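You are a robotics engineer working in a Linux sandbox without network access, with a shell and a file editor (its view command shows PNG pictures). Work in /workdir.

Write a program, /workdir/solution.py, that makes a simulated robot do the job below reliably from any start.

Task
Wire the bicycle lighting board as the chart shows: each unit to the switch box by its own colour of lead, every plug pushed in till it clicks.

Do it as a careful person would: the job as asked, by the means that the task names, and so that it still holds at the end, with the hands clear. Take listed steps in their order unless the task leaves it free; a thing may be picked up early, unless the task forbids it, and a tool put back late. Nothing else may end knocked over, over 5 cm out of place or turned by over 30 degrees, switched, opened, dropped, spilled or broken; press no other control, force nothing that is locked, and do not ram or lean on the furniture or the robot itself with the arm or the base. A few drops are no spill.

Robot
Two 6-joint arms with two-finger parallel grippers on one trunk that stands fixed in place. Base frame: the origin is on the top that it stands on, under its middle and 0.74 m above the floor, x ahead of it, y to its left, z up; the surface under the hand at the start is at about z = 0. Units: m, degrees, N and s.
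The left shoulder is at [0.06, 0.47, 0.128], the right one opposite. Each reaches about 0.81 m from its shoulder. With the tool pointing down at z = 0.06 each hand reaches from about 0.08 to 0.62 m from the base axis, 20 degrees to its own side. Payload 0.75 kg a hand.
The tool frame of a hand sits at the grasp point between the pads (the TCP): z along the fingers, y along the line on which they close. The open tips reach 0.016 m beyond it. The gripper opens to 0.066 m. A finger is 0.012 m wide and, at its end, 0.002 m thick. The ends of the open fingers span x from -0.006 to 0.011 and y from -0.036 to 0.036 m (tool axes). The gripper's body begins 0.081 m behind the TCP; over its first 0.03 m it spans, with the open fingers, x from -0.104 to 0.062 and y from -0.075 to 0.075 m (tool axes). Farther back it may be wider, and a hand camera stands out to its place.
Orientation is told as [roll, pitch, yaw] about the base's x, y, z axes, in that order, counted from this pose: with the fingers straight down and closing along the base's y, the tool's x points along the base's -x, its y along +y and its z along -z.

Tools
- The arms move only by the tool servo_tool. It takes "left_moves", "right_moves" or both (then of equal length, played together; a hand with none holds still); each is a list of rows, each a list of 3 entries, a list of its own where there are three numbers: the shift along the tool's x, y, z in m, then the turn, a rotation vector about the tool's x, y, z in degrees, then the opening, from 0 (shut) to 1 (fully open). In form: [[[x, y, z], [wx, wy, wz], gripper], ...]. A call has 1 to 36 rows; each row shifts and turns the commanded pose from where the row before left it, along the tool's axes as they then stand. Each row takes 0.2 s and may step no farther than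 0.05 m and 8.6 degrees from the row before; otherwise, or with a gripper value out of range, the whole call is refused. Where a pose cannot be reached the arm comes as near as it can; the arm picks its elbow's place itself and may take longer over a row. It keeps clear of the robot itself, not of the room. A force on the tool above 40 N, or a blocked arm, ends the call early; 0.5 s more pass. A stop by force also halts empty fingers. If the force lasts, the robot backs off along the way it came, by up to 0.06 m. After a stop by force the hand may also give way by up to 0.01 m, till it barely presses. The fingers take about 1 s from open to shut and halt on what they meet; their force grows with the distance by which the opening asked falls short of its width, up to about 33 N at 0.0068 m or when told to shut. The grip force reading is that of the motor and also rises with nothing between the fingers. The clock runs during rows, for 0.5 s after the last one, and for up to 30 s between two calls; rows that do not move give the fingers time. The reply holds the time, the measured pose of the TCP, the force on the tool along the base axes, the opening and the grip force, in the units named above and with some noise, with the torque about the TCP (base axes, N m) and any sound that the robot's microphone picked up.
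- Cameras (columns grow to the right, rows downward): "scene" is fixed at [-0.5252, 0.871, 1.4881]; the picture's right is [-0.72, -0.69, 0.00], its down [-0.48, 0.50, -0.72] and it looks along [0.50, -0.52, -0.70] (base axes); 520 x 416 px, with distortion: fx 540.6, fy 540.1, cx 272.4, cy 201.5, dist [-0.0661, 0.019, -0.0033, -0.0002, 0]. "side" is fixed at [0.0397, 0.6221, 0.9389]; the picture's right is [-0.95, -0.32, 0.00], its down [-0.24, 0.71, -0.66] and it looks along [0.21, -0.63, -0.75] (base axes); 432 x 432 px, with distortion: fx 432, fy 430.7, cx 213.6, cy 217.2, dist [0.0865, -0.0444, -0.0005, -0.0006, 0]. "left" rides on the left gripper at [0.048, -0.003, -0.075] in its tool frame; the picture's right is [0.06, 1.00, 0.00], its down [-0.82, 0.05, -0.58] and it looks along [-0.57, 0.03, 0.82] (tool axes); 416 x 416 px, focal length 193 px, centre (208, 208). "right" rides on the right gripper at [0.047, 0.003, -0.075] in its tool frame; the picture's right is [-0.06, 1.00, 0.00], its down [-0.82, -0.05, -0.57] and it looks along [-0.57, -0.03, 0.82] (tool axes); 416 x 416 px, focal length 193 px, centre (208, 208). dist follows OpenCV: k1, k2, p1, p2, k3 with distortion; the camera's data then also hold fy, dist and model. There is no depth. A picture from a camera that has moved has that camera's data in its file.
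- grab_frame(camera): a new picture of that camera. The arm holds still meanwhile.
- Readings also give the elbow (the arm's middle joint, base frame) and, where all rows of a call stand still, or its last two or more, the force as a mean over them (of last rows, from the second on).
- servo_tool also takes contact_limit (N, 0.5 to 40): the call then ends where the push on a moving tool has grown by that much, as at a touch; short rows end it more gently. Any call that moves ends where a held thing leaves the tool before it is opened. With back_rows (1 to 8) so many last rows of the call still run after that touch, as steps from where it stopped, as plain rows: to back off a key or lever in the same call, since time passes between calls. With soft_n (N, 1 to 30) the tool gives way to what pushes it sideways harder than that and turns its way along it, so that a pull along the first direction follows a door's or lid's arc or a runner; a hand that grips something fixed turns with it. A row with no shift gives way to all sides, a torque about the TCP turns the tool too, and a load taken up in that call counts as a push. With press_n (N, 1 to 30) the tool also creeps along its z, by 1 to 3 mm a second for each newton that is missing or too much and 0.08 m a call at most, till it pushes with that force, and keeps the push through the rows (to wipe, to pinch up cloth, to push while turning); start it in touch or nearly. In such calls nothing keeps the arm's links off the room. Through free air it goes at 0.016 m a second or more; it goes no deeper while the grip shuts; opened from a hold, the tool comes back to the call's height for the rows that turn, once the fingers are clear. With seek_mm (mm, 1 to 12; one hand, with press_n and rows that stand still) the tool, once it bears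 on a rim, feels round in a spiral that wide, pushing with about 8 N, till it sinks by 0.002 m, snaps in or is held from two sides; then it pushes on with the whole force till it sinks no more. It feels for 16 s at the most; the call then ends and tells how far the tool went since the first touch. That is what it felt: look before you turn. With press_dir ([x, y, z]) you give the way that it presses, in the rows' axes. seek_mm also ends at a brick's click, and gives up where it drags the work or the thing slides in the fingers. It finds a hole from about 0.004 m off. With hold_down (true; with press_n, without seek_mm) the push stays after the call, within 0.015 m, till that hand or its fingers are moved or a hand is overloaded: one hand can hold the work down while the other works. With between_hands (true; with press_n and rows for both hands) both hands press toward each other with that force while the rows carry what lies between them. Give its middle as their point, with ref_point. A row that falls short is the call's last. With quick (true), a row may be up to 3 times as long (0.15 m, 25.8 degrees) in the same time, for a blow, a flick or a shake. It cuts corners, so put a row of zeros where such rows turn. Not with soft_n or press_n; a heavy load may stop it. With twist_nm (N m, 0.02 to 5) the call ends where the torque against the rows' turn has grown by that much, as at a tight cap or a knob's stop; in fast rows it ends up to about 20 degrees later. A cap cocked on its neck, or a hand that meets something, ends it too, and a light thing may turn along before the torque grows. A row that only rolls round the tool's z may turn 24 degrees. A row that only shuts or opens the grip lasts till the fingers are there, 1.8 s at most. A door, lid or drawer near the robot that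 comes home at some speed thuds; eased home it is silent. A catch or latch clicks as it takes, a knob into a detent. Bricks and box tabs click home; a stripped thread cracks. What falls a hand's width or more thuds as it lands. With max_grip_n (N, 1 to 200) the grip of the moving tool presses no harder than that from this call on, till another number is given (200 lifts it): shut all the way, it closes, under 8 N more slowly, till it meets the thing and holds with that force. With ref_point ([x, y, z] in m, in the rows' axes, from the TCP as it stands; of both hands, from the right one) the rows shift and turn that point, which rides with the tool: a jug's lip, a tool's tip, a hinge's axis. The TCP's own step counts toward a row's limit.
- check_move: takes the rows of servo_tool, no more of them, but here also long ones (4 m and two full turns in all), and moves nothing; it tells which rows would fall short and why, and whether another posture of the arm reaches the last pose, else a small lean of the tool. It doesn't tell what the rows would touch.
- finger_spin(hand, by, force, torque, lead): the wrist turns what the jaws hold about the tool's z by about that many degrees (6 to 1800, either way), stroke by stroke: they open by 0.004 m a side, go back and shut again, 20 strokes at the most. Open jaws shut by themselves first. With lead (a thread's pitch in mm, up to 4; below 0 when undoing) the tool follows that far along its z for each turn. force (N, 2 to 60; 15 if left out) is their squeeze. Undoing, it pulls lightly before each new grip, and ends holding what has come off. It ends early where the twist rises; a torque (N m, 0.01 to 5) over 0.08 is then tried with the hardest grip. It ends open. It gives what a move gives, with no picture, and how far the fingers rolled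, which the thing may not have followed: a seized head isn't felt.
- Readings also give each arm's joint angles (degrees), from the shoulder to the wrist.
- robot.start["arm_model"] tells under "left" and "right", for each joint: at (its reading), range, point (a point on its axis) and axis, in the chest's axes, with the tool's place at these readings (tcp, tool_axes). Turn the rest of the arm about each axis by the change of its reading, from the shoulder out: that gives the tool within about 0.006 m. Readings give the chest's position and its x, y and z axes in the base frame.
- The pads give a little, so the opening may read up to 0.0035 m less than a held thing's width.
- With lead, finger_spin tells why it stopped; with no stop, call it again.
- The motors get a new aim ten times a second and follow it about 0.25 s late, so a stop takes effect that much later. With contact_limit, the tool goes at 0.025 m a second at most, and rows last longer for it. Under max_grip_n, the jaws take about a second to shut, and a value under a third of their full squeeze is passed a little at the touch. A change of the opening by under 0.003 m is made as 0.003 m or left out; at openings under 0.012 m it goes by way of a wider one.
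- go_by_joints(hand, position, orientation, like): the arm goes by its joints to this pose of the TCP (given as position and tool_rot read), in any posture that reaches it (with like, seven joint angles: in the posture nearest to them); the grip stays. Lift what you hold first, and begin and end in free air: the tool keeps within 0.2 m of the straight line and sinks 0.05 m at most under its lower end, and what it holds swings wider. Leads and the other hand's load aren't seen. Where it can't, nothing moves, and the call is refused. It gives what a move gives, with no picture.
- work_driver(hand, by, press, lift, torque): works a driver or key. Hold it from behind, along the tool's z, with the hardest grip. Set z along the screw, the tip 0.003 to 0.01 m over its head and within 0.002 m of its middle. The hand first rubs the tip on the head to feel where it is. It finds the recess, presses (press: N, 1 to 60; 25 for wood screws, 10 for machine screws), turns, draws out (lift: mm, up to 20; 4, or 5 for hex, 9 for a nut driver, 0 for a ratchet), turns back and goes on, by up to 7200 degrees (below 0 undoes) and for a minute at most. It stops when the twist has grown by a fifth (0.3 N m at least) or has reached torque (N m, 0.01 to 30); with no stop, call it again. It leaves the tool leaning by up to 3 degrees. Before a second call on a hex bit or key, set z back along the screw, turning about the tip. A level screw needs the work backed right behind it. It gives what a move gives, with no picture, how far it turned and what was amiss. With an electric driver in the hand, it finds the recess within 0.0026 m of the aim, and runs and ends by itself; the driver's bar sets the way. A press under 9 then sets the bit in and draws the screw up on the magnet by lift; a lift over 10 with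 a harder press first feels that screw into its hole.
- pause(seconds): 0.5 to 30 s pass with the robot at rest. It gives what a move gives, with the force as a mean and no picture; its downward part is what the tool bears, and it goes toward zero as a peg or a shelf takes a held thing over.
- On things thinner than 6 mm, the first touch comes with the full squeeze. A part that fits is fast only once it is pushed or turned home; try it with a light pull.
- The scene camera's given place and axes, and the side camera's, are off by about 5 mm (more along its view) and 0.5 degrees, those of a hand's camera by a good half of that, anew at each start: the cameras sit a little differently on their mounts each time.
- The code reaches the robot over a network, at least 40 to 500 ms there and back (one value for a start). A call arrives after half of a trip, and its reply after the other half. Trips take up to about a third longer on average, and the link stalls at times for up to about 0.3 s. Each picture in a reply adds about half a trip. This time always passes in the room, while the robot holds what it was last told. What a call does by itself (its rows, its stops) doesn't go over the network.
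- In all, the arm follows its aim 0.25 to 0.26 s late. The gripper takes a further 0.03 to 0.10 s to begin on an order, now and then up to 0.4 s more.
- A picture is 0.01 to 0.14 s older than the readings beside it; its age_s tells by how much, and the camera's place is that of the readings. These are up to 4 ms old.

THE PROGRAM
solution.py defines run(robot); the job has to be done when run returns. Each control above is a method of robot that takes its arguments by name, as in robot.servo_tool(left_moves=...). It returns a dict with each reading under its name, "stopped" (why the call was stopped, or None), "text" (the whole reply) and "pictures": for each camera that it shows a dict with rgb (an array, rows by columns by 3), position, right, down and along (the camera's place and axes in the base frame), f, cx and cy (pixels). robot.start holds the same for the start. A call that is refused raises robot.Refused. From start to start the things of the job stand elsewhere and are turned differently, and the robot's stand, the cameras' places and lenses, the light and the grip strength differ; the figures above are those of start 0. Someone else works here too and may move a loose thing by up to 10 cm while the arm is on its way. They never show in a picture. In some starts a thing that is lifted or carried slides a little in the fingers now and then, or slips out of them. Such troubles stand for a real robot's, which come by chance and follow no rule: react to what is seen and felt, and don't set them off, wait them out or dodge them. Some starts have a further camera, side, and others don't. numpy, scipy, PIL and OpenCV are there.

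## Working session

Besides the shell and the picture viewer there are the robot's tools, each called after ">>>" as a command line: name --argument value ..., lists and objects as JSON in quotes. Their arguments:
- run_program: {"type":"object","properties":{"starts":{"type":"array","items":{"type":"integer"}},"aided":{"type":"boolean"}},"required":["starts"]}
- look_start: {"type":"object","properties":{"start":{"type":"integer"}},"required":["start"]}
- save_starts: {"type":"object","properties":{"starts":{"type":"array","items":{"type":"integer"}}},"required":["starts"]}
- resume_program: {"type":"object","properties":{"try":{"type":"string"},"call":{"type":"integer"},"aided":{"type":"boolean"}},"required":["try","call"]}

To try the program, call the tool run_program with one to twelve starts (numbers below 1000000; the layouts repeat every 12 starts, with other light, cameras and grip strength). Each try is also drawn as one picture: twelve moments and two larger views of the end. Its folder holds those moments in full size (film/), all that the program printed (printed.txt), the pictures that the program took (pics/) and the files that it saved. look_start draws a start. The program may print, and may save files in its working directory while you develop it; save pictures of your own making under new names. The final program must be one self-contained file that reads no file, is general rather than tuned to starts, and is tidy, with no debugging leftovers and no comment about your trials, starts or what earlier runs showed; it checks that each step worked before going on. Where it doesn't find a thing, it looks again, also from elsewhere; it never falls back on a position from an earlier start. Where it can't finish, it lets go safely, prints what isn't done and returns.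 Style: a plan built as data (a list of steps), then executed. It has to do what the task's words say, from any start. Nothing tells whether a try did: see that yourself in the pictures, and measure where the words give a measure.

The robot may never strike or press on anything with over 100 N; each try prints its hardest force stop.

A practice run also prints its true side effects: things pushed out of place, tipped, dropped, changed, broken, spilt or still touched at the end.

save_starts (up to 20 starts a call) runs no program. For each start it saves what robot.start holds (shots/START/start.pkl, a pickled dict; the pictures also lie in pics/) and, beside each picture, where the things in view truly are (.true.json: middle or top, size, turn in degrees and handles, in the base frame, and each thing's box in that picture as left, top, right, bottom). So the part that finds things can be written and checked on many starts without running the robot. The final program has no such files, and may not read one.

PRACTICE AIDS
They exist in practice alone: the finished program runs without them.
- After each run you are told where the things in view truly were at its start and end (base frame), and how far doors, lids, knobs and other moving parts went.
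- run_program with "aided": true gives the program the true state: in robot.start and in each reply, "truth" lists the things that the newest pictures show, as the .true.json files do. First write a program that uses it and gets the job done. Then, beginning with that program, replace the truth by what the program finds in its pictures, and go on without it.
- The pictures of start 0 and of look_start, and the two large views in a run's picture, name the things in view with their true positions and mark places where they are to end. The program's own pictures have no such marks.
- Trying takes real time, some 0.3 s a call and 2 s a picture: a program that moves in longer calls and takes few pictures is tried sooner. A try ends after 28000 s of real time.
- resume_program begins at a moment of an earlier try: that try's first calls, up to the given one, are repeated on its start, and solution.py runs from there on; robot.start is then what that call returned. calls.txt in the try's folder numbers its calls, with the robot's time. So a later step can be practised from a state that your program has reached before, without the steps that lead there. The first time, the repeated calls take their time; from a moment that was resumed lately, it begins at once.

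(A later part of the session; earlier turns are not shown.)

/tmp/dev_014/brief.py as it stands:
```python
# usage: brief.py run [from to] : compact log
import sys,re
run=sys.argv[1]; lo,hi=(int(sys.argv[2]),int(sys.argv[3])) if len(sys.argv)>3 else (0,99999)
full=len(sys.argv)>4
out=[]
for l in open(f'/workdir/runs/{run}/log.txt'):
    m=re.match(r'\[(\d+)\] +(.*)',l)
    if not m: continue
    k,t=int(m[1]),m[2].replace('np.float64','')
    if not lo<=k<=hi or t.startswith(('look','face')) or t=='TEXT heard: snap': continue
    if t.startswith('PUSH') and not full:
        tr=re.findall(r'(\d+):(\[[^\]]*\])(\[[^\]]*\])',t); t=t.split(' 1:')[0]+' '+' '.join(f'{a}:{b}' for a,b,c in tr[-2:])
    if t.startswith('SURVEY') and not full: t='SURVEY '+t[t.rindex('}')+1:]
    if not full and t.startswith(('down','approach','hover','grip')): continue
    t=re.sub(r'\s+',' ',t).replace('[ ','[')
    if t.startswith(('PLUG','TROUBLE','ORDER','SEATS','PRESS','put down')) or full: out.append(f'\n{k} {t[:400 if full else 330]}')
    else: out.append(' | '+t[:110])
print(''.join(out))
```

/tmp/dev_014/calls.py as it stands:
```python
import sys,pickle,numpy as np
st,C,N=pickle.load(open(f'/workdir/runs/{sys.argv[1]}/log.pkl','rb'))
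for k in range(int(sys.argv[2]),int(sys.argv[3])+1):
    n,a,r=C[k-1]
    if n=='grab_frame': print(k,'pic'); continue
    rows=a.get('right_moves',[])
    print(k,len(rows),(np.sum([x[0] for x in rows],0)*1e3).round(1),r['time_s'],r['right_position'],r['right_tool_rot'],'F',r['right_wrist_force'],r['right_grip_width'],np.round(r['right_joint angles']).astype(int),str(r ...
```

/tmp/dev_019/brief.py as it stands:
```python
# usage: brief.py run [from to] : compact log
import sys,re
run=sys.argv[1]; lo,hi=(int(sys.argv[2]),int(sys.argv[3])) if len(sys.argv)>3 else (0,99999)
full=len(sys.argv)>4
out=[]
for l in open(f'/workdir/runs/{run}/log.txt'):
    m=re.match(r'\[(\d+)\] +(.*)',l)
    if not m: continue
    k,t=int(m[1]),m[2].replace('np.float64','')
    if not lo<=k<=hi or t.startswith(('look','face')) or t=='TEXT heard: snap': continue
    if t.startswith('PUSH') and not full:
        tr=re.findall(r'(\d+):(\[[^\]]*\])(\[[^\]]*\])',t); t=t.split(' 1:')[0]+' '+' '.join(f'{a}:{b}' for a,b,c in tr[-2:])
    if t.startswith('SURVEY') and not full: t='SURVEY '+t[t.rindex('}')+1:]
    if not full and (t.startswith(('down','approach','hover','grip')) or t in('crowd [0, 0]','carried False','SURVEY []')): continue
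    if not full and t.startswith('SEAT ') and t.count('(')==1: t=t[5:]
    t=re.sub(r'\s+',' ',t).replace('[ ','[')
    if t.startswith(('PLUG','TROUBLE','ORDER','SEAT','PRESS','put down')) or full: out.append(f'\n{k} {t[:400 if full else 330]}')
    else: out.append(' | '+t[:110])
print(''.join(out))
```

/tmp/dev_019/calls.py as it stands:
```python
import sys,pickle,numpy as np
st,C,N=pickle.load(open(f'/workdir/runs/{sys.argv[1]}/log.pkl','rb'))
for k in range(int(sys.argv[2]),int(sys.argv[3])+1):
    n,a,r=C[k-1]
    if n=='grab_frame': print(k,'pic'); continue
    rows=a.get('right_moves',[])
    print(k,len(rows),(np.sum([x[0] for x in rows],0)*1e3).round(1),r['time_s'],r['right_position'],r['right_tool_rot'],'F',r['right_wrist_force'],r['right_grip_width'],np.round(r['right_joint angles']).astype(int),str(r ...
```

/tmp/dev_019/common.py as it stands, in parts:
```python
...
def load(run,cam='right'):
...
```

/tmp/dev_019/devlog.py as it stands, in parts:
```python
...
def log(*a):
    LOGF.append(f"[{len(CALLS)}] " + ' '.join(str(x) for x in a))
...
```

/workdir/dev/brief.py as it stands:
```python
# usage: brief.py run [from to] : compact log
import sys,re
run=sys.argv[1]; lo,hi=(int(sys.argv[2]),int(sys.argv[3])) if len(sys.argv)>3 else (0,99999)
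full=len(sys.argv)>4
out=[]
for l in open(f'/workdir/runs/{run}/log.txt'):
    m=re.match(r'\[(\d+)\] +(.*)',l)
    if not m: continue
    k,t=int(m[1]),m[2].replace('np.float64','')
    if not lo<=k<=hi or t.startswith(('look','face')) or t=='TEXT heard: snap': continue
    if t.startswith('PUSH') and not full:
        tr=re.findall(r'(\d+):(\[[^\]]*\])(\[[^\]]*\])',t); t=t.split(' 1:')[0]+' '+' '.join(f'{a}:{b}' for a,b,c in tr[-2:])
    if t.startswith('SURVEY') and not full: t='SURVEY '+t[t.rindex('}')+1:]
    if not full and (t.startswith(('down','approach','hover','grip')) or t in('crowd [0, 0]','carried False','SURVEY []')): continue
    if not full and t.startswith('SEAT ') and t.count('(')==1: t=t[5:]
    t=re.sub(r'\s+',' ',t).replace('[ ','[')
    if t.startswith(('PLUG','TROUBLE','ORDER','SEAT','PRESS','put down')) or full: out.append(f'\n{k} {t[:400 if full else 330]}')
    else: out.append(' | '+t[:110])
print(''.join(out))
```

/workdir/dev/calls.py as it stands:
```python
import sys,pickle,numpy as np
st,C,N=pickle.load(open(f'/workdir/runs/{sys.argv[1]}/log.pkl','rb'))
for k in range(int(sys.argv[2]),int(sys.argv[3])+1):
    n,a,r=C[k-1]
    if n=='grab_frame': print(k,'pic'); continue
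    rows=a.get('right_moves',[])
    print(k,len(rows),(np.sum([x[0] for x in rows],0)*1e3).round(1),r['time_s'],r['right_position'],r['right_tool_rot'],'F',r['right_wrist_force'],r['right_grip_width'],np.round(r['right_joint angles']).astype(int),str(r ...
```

```bash
cd /workdir/dev; python3 brief.py 022_start105 100 125 full | cut -c1-330; python3 calls.py 022_start105 112 120 | cut -c1-250; python3 brief.py 022_start109 440 600 | cut -c1-420; python3 - <<'E'
import pickle,numpy as np,cv2
ims=[]
for run in ('022_start110','022_start109'):
    st,C,N=pickle.load(open(f'/workdir/runs/{run}/log.pkl','rb'))
    ks=[k for k,c in enumerate(C) if c[0]=='grab_frame'][-4:]
    ims.append(np.hstack([C[k][2]['pictures']['right']['rgb'][:260,:,::-1] for k in ks[:3]]))
    if run.endswith('109'):
        for k,c in enumerate(C):
            for t in c[2].get('truth',[]) if k>440 else []:
                if t['name']=='blue plug' and t['middle'][1]<-0.36 and t['middle'][0]>0.39: print(k+1,t['middle'],end='; ')
cv2.imwrite('a.png',np.vstack(ims))
E
```

```text
106 SURVEY {'black': [(-236, 44, -7), (-232, 107, -9)], 'red': [(-59, -168, -18), (-79, -229, -18)], 'yellow': [(-132, -40, 23), (-110, -100, 17)], 'blue': [(-44, 249, -2), (-46, 185, -2)], 'white': [(-97, -46, 21), (-231, 22, 44)]} []
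106 PLUG red BATT
108 crowd [0, 0]
108 crowd [0, 0]
108 crowd [0, 0]
110 hover red [-59. -169.] -19 [-0.4 0.2] 1 0.52
117 down [-0.5 -0.4 2. ] [-12.2 -5.6 18.9] aside [0. 0. 0.] [-18. 20. 20.]
118 TEXT stopped in row 1 (right hand): the force on the tool passed its limit at 40 N (the readings are from after the stop); the commanded pose is now the measured one
118 grip 0.0177 [-3.3 -0. 17.3] 20.2
120 in hand [0.9 1.9] -3.2 0.45 0.0107
121 carried False
122 in hand [1. 1.9] -3.2 0.39 0.0107
112 3 [ 2.5 -2.4  4.1] 191.2 [0.3942, -0.3234, 0.0351] [22.4, -18.6, -27.2] F [0.6, 1.6, 4.3] 0.0211 [ 23   0   0 136   4  15  43] None
113 2 [ 2.1 -2.4  5.6] 192.5 [0.3939, -0.3237, 0.0286] [22.1, -18.3, -27.2] F [1.4, 0.5, 2.9] 0.0211 [ 23   2   0 136   4  14  43] None
114 2 [ 1.  -0.6  2.8] 193.8 [0.3943, -0.3239, 0.0257] [22.1, -18.7, -27.4] F [1.2, 0.1, 3.4] 0.0211 [ 23   2   0 136   2  13  45] None
115 2 [ 1.  -0.4  1.8] 195.1 [0.3938, -0.3239, 0.0235] [22.2, -18.6, -27.7] F [0.5, 0.7, 4.1] 0.0211 [ 23   2   0 137   2  12  45] None
116 2 [-0.2  0.3  1.4] 196.4 [0.3936, -0.3237, 0.0227] [22.2, -18.6, -27.2] F [-2.5, -1.9, 7.3] 0.0213 [ 23   2   0 137   4  12  43] None
117 2 [0.6 0.3 2.1] 197.7 [0.3936, -0.3237, 0.0226] [22.3, -18.6, -27.3] F [-12.2, -5.6, 18.9] 0.0213 [ 23   2   0 137   4  12  44] None
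118 1 [0. 0. 0.] 198.8 [0.3943, -0.3223, 0.0223] [22.4, -18.8, -27.3] F [2.6, 1.5, 0.7] 0.0177 [ 24   3   0 137   3  12  45] stopped in row 1 (right hand): the force
119 3 [ -9.6  11.  -22.7] 200.3 [0.3912, -0.324, 0.0414] [22.1, -18.6, -27.1] F [0.7, 1.0, -5.6] 0.0107 [ 23  -1   0 136   2  16  44] None
120 pic
 | in hand [1.6 -1. ] -4.2 0.44 0.0106 | carried True | in hand [1.5 -1. ] -4.8 0.41 0.0106 | PUSH True 10.5 15:[6.3 0. -0.6] 17:[9. -0.2 -0.6] | SURVEY []
483 PLUG white HORN | in hand [0.7 -0.9] 3.8 0.41 0.0104 | in hand [0.9 -0.8] 2.8 0.37 0.0104 | PUSH True 12.4 17:[9.4 0.3 -0.3] 19:[11.5 0.6 -0.6]
521 PLUG white HORN UNIT | in hand [1.1 -1.2] 3.2 0.36 0.0107 | carried True | in hand [1.2 -0.9] 0.6 0.28 0.0106 | PUSH True 11.7 15:[7.9 -0.2 -0.6] 17:[10.5 0. -0.4] | HORN UNIT [(0.5, 0.72)] | TAIL LAMP [(1.0, 0.61)] | HEADLAMP [(0.0, 0.55)] | HORN [(0.5, 0.67)] | TAIL [(0.5, 0.56)] | HEAD [(0.0, 0.51)] | BATT [(0.0, 0.53)] | DYN [(-1.0, 0.69)] | BATTERY [(-0.5, 0.5)] | DYNAMO [(-1.0, 0.66)]Traceback (most recent call last):
  File "<stdin>", line 10, in <module>
KeyError: 'middle'
```

View /workdir/dev/a.png

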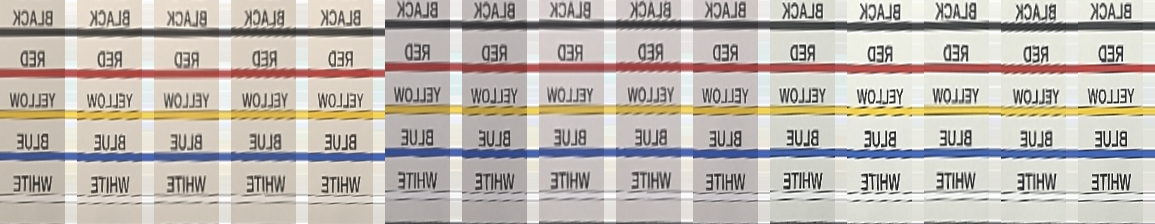

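```bash
cd /workdir/dev; python3 - <<'E'
import pickle,numpy as np,cv2,glob,re
ims=[]
for run in ('022_start110','022_start109'):
    st,C,N=pickle.load(open(f'/workdir/runs/{run}/log.pkl','rb'))
    ks=[k for k,c in enumerate(C) if c[0]=='grab_frame'][-4:]
    ims.append(np.hstack([C[k][2]['pictures']['right']['rgb'][:260,:,::-1] for k in ks[:3]]))
    if run.endswith('109'):
        print(C[ks[0]][2]['truth'][0])
cv2.imwrite('a.png',np.vstack(ims))
for d in sorted(glob.glob('/workdir/runs/01[89]_*')+glob.glob('/workdir/runs/022_*')):
    rows=[[float(x) for x in re.findall(r'-?\d+\.?\d*',l.split('down',1)[1])] for l in open(d+'/log.txt') if '] down' in l]
    r=np.array(rows); print(d[-12:],'dz mean %.1f sd %.1f'%(r[:,2].mean(),r[:,2].std()),'touch',[(z,f,int(ro)) for z,f,ro in r[r[:,5]>8][:,[2,5,11]].tolist()])
E
```

```text
{'name': 'blue lead', 'centre': [0.331, -0.299, 0.023], 'corners': [[0.343, -0.204, 0.047], [0.306, -0.343, 0.002], [0.378, -0.375, 0.046], [0.379, -0.191, 0.046]], 'top_z': 0.047}
/018_start15 dz mean 1.1 sd 0.3 touch [(1.4, 9.6, 0), (2.1, 15.3, 10), (1.0, 9.2, 0), (1.0, 17.1, 0), (1.1, 13.1, 0), (0.8, 8.7, 0)]
/018_start16 dz mean 1.1 sd 0.4 touch [(0.8, 8.1, 0), (1.1, 10.0, 0), (0.8, 10.9, 0), (0.8, 12.9, 0), (1.2, 11.0, 0), (1.5, 10.7, 0), (1.3, 12.2, 0), (1.3, 11.6, 0)]
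/018_start17 dz mean 0.5 sd 0.4 touch [(0.4, 8.7, 0), (0.2, 8.6, 0), (0.6, 9.1, 0), (0.2, 8.2, 0), (0.6, 11.3, 0)]
/018_start24 dz mean 1.3 sd 0.6 touch [(3.5, 8.5, 0), (1.6, 9.6, 0), (1.1, 13.9, 0), (0.9, 13.0, 0), (1.2, 12.3, 0), (1.2, 13.7, 0)]
/019_start19 dz mean 0.8 sd 0.8 touch [(0.3, 9.1, 0), (0.7, 9.4, 0), (0.4, 11.4, 0), (0.5, 9.0, 0), (0.5, 11.0, 0)]
/019_start20 dz mean 1.1 sd 0.3 touch [(1.6, 11.1, 0), (0.7, 9.9, 0), (1.0, 9.9, 0), (1.0, 11.9, 0), (0.7, 9.9, 0), (1.4, 10.6, 0), (1.3, 10.3, 0), (1.2, 15.0, 0)]
/019_start21 dz mean 0.5 sd 0.8 touch [(1.8, 18.7, 20)]
/019_start22 dz mean 0.6 sd 0.7 touch [(2.7, 10.5, 0), (0.4, 8.5, 0), (0.3, 8.8, 0), (0.2, 8.2, 0)]
/019_start25 dz mean 1.3 sd 0.3 touch [(1.5, 10.7, 0), (1.1, 8.3, 0), (1.9, 19.3, 10), (1.1, 9.2, 0), (0.7, 10.2, 0), (1.7, 14.6, 10), (1.2, 13.1, 0)]
022_start102 dz mean 0.8 sd 0.2 touch [(0.9, 10.0, 0), (0.7, 9.4, 0), (0.7, 11.0, 0)]
022_start103 dz mean 1.1 sd 0.5 touch [(2.5, 12.3, 20), (0.4, 8.4, 0), (0.7, 9.1, 0), (1.0, 13.2, 0), (1.1, 8.5, 0), (1.1, 11.8, 0), (1.1, 9.9, 0)]
022_start105 dz mean 0.6 sd 0.6 touch [(2.0, 18.9, 20), (0.3, 8.1, 0)]
022_start108 dz mean 1.6 sd 0.7 touch [(1.6, 10.0, 0), (3.3, 10.0, 0), (3.6, 9.5, 0), (1.5, 10.3, 0), (1.3, 14.1, 0), (1.1, 10.8, 0), (1.5, 12.8, 0)]
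022_start109 dz mean 2.2 sd 0.7 touch [(1.7, 8.1, 0), (2.2, 16.7, 10), (1.5, 15.4, 0), (1.9, 11.2, 0), (1.4, 15.1, 0), (2.4, 12.5, 10), (3.3, 12.1, 0), (3.3, 11.2, 0), (3.2, 12.9, 0), (2.9, 13.6, 0)]
022_start110 dz mean 1.3 sd 0.6 touch [(3.1, 9.5, -20), (1.8, 9.8, 20), (1.8, 17.2, 0), (0.7, 15.3, 0), (1.5, 16.9, 0), (1.1, 18.7, 0)]
```

View /workdir/dev/a.png

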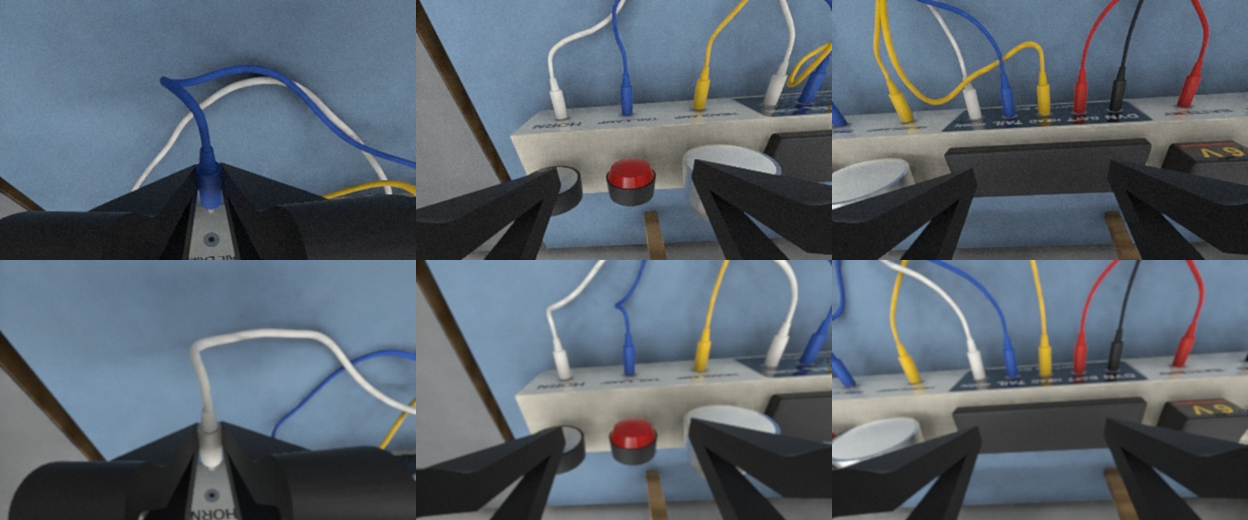

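```bash
cd /workdir/dev; python3 - <<'E'
import pickle,numpy as np
st,C,N=pickle.load(open(f'/workdir/runs/022_start109/log.pkl','rb'))
last=None
for k,c in enumerate(C):
    if c[0]!='grab_frame' or k<430: continue
    for t in c[2].get('truth',[]):
        if t['name']=='blue plug' and t['centre'][1]<-0.36 and t['centre'][0]>0.39: print(k+1,t['centre'],end='; ')
print(t)
E
grep -n "TAIL LAMP\|PUSH" ../runs/022_start109/log.txt | tail -5 | cut -c1-700 | head -3
```

```text
473 [0.398, -0.375, 0.045]; 475 [0.398, -0.375, 0.045]; 477 [0.398, -0.375, 0.045]; 479 [0.398, -0.375, 0.045]; 481 [0.398, -0.375, 0.045]; 483 [0.398, -0.375, 0.045]; 485 [0.398, -0.375, 0.045]; 487 [0.398, -0.375, 0.045]; 496 [0.398, -0.375, 0.045]; 498 [0.398, -0.375, 0.045]; 517 [0.398, -0.375, 0.045]; 519 [0.398, -0.375, 0.045]; 521 [0.398, -0.375, 0.045]; 523 [0.398, -0.375, 0.045]; 525 [0.398, -0.375, 0.045]; 534 [0.398, -0.375, 0.045]; 536 [0.398, -0.375, 0.045]; 554 [0.398, -0.375, 0.045]; 556 [0.398, -0.375, 0.045]; 558 [0.398, -0.375, 0.045]; {'name': 'scrap tray', 'centre': [0.328, 0.2, 0.013], 'size': [0.11, 0.08, 0.026], 'yaw': -90.0, 'tilt': 0, 'foot_top_z': [0.0, 0.026]}
194:[459] approach TAIL LAMP [-4.5 -0.1 -0.6]
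196:[468] PUSH True 10.5 1:[-3.   1.   0.1][-4 -2  1] 3:[1.1 0.1 1.8][-5 -1  2] 5:[ 2.  -0.3 -0.5][-7 -1 -2] 7:[ 3.2  0.  -0.3][-11  -2  -2] 9:[ 4.5  0.1 -0.6][-10  -2  -3] 11:[ 5.6  0.  -0.5][-17  -2   0] 13:[ 5.8  0.  -0.4][-17  -2   0] 15:[ 6.3  0.  -0.6][-20  -3  -2] 17:[ 9.  -0.2 -0.6][-14  -3  -4]
212:[512] PUSH True 12.4 1:[-0.8 -1.7 -0.4][-3 -4  0] 3:[ 2.2 -1.3  0.4][-4 -3  0] 5:[ 3.4  0.3 -0.4][-6 -3 -1] 7:[ 4.8  0.1 -0.3][-11  -5   0] 9:[ 6.   0.3 -0.5][-14  -5  -1] 11:[ 6.5  0.4 -0.3][-14  -4  -1] 13:[ 6.9  0.5 -0.4][-17  -4   2] 15:[ 7.5  0.4 -0.9][-18  -4   1] 17:[ 9.4  0.3 -0.3][-17  -4  -4] 19:[11.5  0.6 -0.6][-21  -3   1]
```

```bash
cd /workdir/runs/021_start110; ls pics | head -4; ls pics | wc -l; python3 - <<'E'
import re,glob,cv2,numpy as np
L=[l.split() for l in open('calls.txt') if l[0].isdigit()]
s=''.join('P' if l[3]=='grab_frame' else '.' for l in L)
print(re.sub(r'\.{3,}',lambda m:f' {len(m[0])} ',s))
L=[l.split() for l in open('../022_start110/calls.txt') if l[0].isdigit()]
s=''.join('P' if l[3]=='grab_frame' else '.' for l in L)
print(re.sub(r'\.{3,}',lambda m:f' {len(m[0])} ',s))
E
```

```text
000_left.json
000_left.png
000_right.json
000_right.png
338
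.PP.P.P.P.P.P.P.P.P.P.P.P.P.P.P.P.P 18 P.P 18 P.P.P.P.P.P.P.P 9 P.P 17 P.P.P.P.P 9 P.P 16 P.P.P.P.P.P.P.P 8 P.P 17 P.P.P 8 P.P 19 P.P.P.P.P.P.P.P 18 P.P.P.P.P.P.P.P.P 9 P.P 15 P.P.P.P 9 P.P 17 P.P.P.P.P.P.P.P 16 P.P.P.P.P.P.P.P.P.P.P.P.P.P.P.P.P.P.P.P.P.P.P.P.P.P.P.P.P.P.P.P.P.P.P.P.P.P.P.P 18 P.P.P.P.P.P.P.P 9 P.P 17 P.P.P.P.P 18 P.P 9 P.P 17 P.P.P.P.P.P.P.P 9 P.P 17 P.P.P.P.P.P 9 P..P 19 P.P.P.
.PP.P.P.P.P.P.P.P.P.P.P.P.P.P.P.P.P 18 P.P 18 P.P.P.P.P.P.P.P 9 P.P 21 P.P.P.P.P 9 P.P 16 P.P.P.P.P.P.P.P 8 P.P 18 P.P.P 9 P.P 19 P.P.P.P.P.P.P.P 18 P.P 18 P.P.P.P.P.P.P.P 9 P.P 17 P.P.P 9 P.P 16 P.P.P.P.P.P.P.P 8 P.P 17 P.P.P.P.P.P.P 19 P.P 9 P.P 17 P.P.P.P.P.P.P.P 9 P.P 17 P.P.P.P.P 9 P..P 17 P.P.P.
```

```bash
cd /workdir/runs/021_start110; ls pics | grep right.png | tr '\n' ' ' | sed 's/_right.png//g' | cut -c1-900; python3 - <<'E'
L=[l.split() for l in open('calls.txt') if l[0].isdigit()]
ks=[int(l[0]) for l in L if l[3]=='grab_frame']
print(); print([(i+1,k) for i,k in enumerate(ks) if 330<k<400])
E
```

```text
000 002 003 006 008 011 013 016 018 021 023 026 028 031 033 036 038 041 043 067 069 093 095 098 100 102 105 107 110 121 123 144 147 149 151 154 165 167 186 188 191 193 195 197 199 202 211 214 233 235 238 247 250 271 274 276 278 280 282 284 286 307 309 311 313 315 317 320 322 324 334 336 353 356 358 360 370 372 392 394 396 398 400 402 404 406 424 426 428 431 433 435 437 439 441 443 445 447 449 452 454 456 458 460 462 464 466 468 471 473 475 477 479 481 483 485 487 489 492 494 496 498 500 502 504 506 526 528 530 532 534 536 538 541 551 553 572 574 576 578 580 599 602 612 614 632 635 637 639 641 643 645 647 657 659 678 680 682 684 686 688 698 702 722 724 726 

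[(78, 347), (79, 349), (80, 351), (81, 353), (82, 355), (83, 357), (84, 359), (85, 361), (86, 378), (87, 380), (88, 382), (89, 384), (90, 386), (91, 388), (92, 390), (93, 392), (94, 394), (95, 396), (96, 398)]
```

```bash
cd /workdir/runs/021_start110; python3 - <<'E'
import cv2,numpy as np,glob
ims=[]
for n in ('406','424','426','428','431','437','439','441','443','445','447','449','504','506','526'):
    im=cv2.imread(f'pics/{n}_right.png')[:250]; cv2.putText(im,n,(3,14),0,0.5,(0,255,255),1); ims.append(im)
cv2.imwrite('/workdir/dev/a.png',np.vstack([np.hstack(ims[i:i+3]) for i in range(0,15,3)]))
E
```

```text
(no output)
```

View /workdir/dev/a.png

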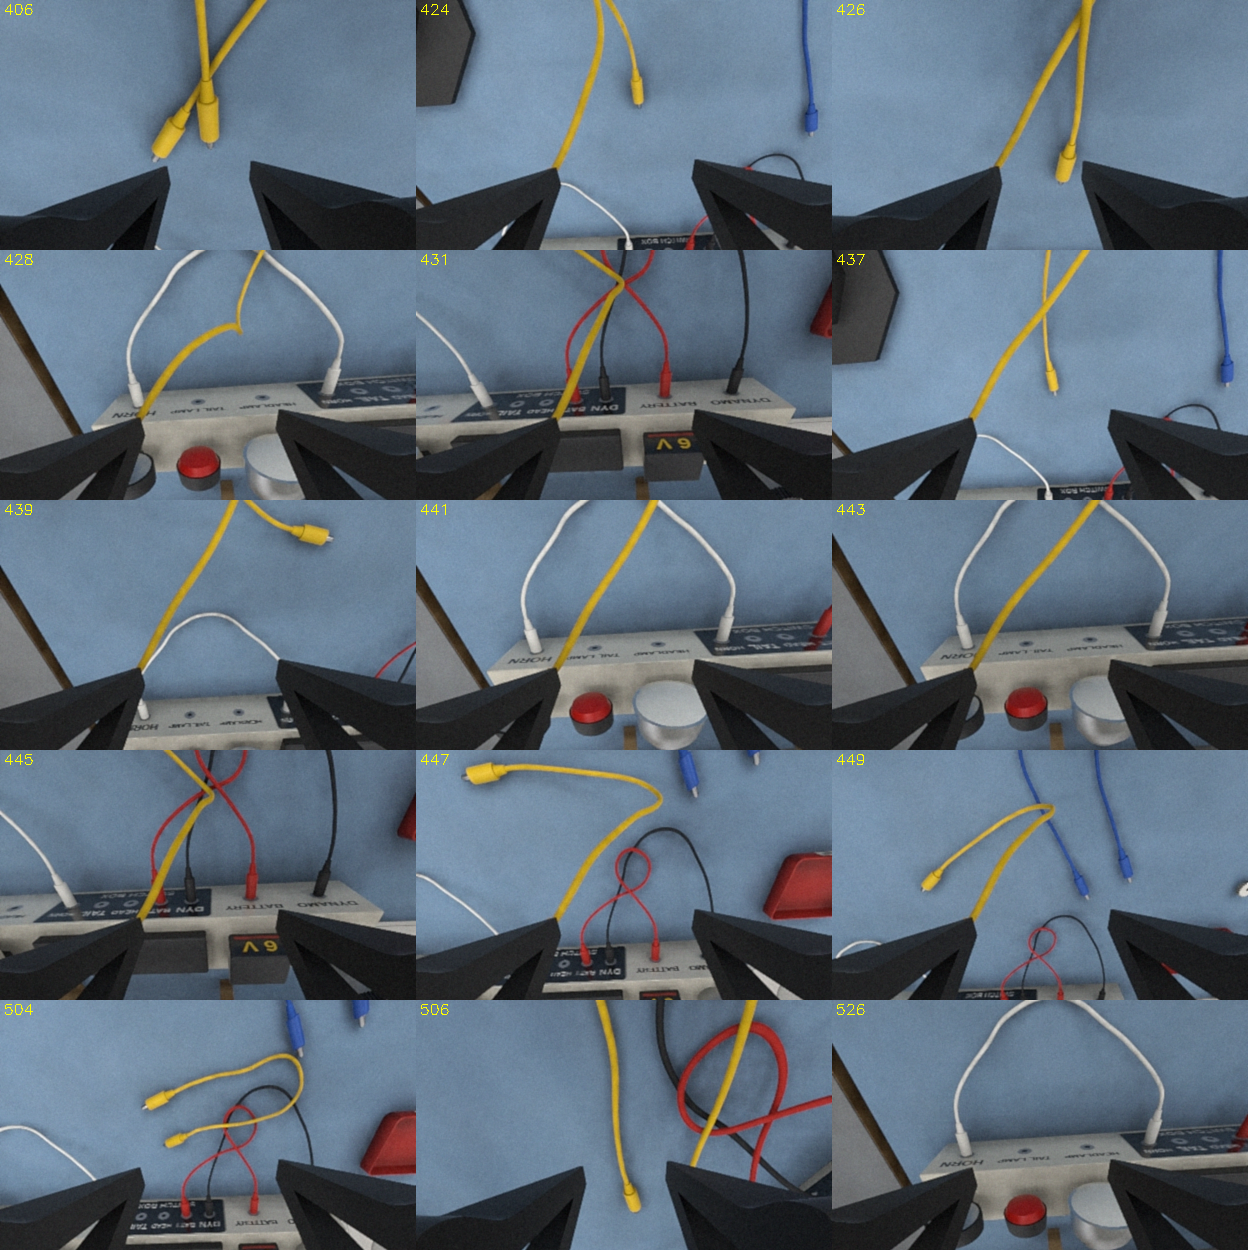

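```bash
cd /workdir/runs/021_start110; ls film; python3 - <<'E'
import cv2,numpy as np,glob
ims=[]
for n in ('402','404','426','437','500','502'):
    im=cv2.imread(f'pics/{n}_right.png'); im=(255*(im/255.)**0.7).astype(np.uint8); cv2.putText(im,n,(3,14),0,0.5,(0,255,255),1); ims.append(im)
cv2.imwrite('/workdir/dev/a.png',np.vstack([np.hstack(ims[i:i+3]) for i in range(0,6,3)]))
E
sed -n '360,380p' calls.txt | tr '\n' ';'
```

```text
00_0s.png
01_36s.png
02_72s.png
03_107s.png
04_155s.png
05_220s.png
06_348s.png
07_481s.png
08_625s.png
09_737s.png
10_868s.png
11_1009s.png
360 527.8 s servo_tool;361 527.9 s grab_frame;362 529.9 s servo_tool;363 531.8 s servo_tool;364 532.9 s servo_tool;365 534.0 s servo_tool;366 535.1 s servo_tool;367 536.6 s servo_tool;368 537.9 s servo_tool;369 540.4 s servo_tool;370 541.7 s servo_tool;371 542.8 s servo_tool;372 543.8 s servo_tool;373 544.9 s servo_tool;374 546.0 s servo_tool;375 547.1 s servo_tool;376 548.6 s servo_tool;377 550.9 s servo_tool;378 551.0 s grab_frame;379 554.2 s servo_tool;380 554.4 s grab_frame;
```

View /workdir/dev/a.png

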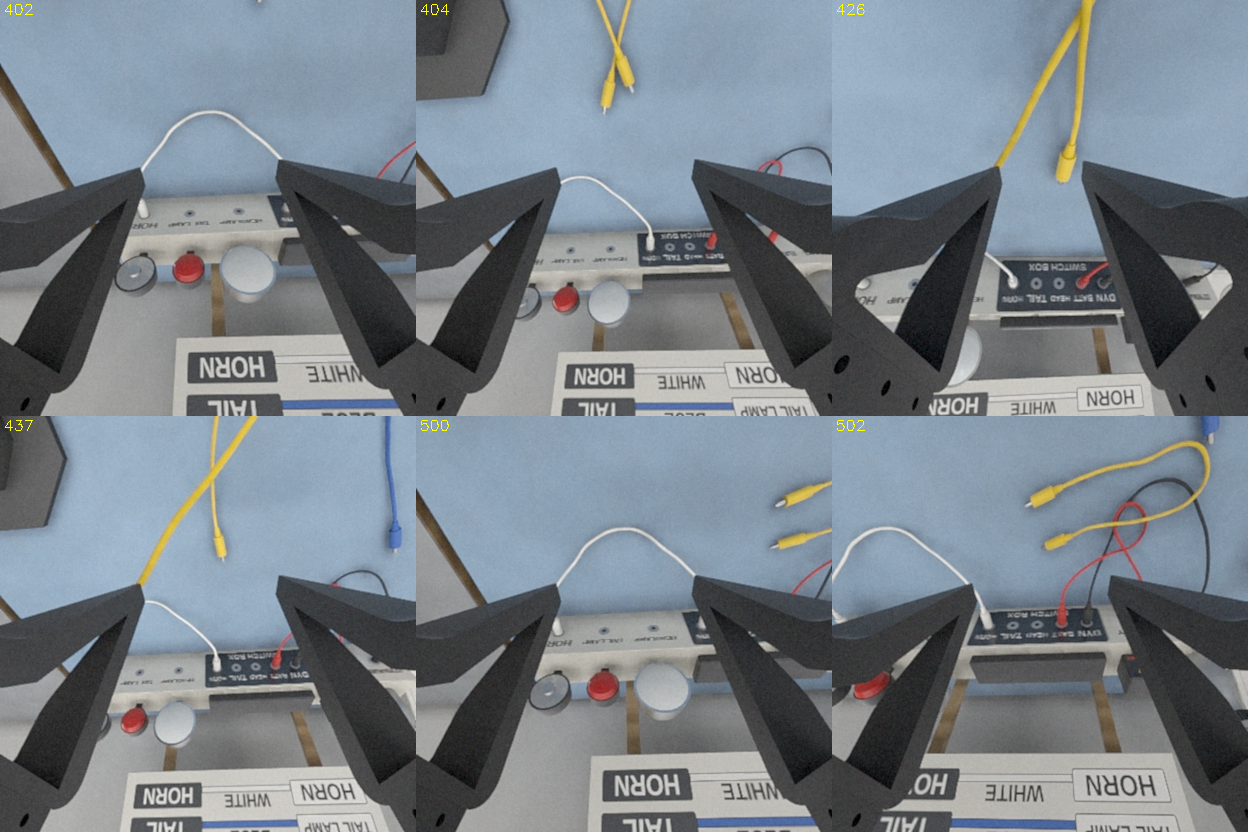

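```bash
cd /workdir/runs/021_start110; python3 - <<'E'
import cv2,numpy as np,glob
ims=[]
for n in ('282','284','286','317','320','322','324','356','398','400','402','404'):
    im=cv2.imread(f'pics/{n}_right.png')[:200]; cv2.putText(im,n,(3,14),0,0.5,(0,255,255),1); ims.append(im)
cv2.imwrite('/workdir/dev/a.png',np.vstack([np.hstack(ims[i:i+3]) for i in range(0,12,3)]))
E
cd /workdir/dev; python3 brief.py 022_start110 270 470 full | grep -v "crowd \[0, 0\]\|in hand\|approach\|PUSH\|grip\|carried" | cut -c1-230
```

```text
275 hover yellow [-146. -119.] 33 [-0. 0.1] -1 0.48
282 down [-0.4 0.1 0.7] [-2.3 -3.5 15.3] aside [0. 0. 0.] [32. 20. 0.]
284 put down yellow [-265. -95.] 3
304 SURVEY {'yellow': [(-216, -143, 0), (-259, -65, 46)], 'blue': [(-211, 165, 30), (-227, 223, 29)], 'white': [(-73, -79, 7), (-81, -15, 7)]} []
304 PLUG white HORN UNIT
308 hover white [-73. -78.] 7 [-0.1 -0.1] 0 0.7
315 down [0.3 0.1 0.3] [-0.7 0.1 6.4] aside [0. 0. 0.] [8. 20. 0.]
338 PLUG white HORN
342 hover white [-101. -77.] 58 [-0.1 0.3] 0 0.65
349 down [-0.5 0.5 0.5] [-0.3 -0.7 7.8] aside [0. 0. 0.] [58. 20. 0.]
381 SURVEY {'yellow': [(-216, -143, 0), (-259, -65, 46)], 'blue': [(-211, 166, 30), (-227, 222, 30)]} []
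381 PLUG yellow HEAD
385 hover yellow [-259. -65.] 46 [0.3 0.5] 1 0.48
391 down [-1. -1.4 1.5] [-6.9 -13. 16.9] aside [0. 0. 0.] [47. 20. 0.]
422 PLUG yellow HEADLAMP
426 hover yellow [-198. -125.] -103 [1. 4.4] 0 0.41
433 down [-0.1 -0.2 1.1] [-4.5 -9.7 18.7] aside [0. 0. 0.] [77. 20. 0.]
435 put down yellow [-235. -125.] 167
448 hover yellow [-215. -120.] -70 [-0.4 0.3] 0 0.5
455 down [-0. -0.5 1.4] [-1.9 -2.1 5.1] aside [0. 0. 0.] [-69. 20. 0.]
```

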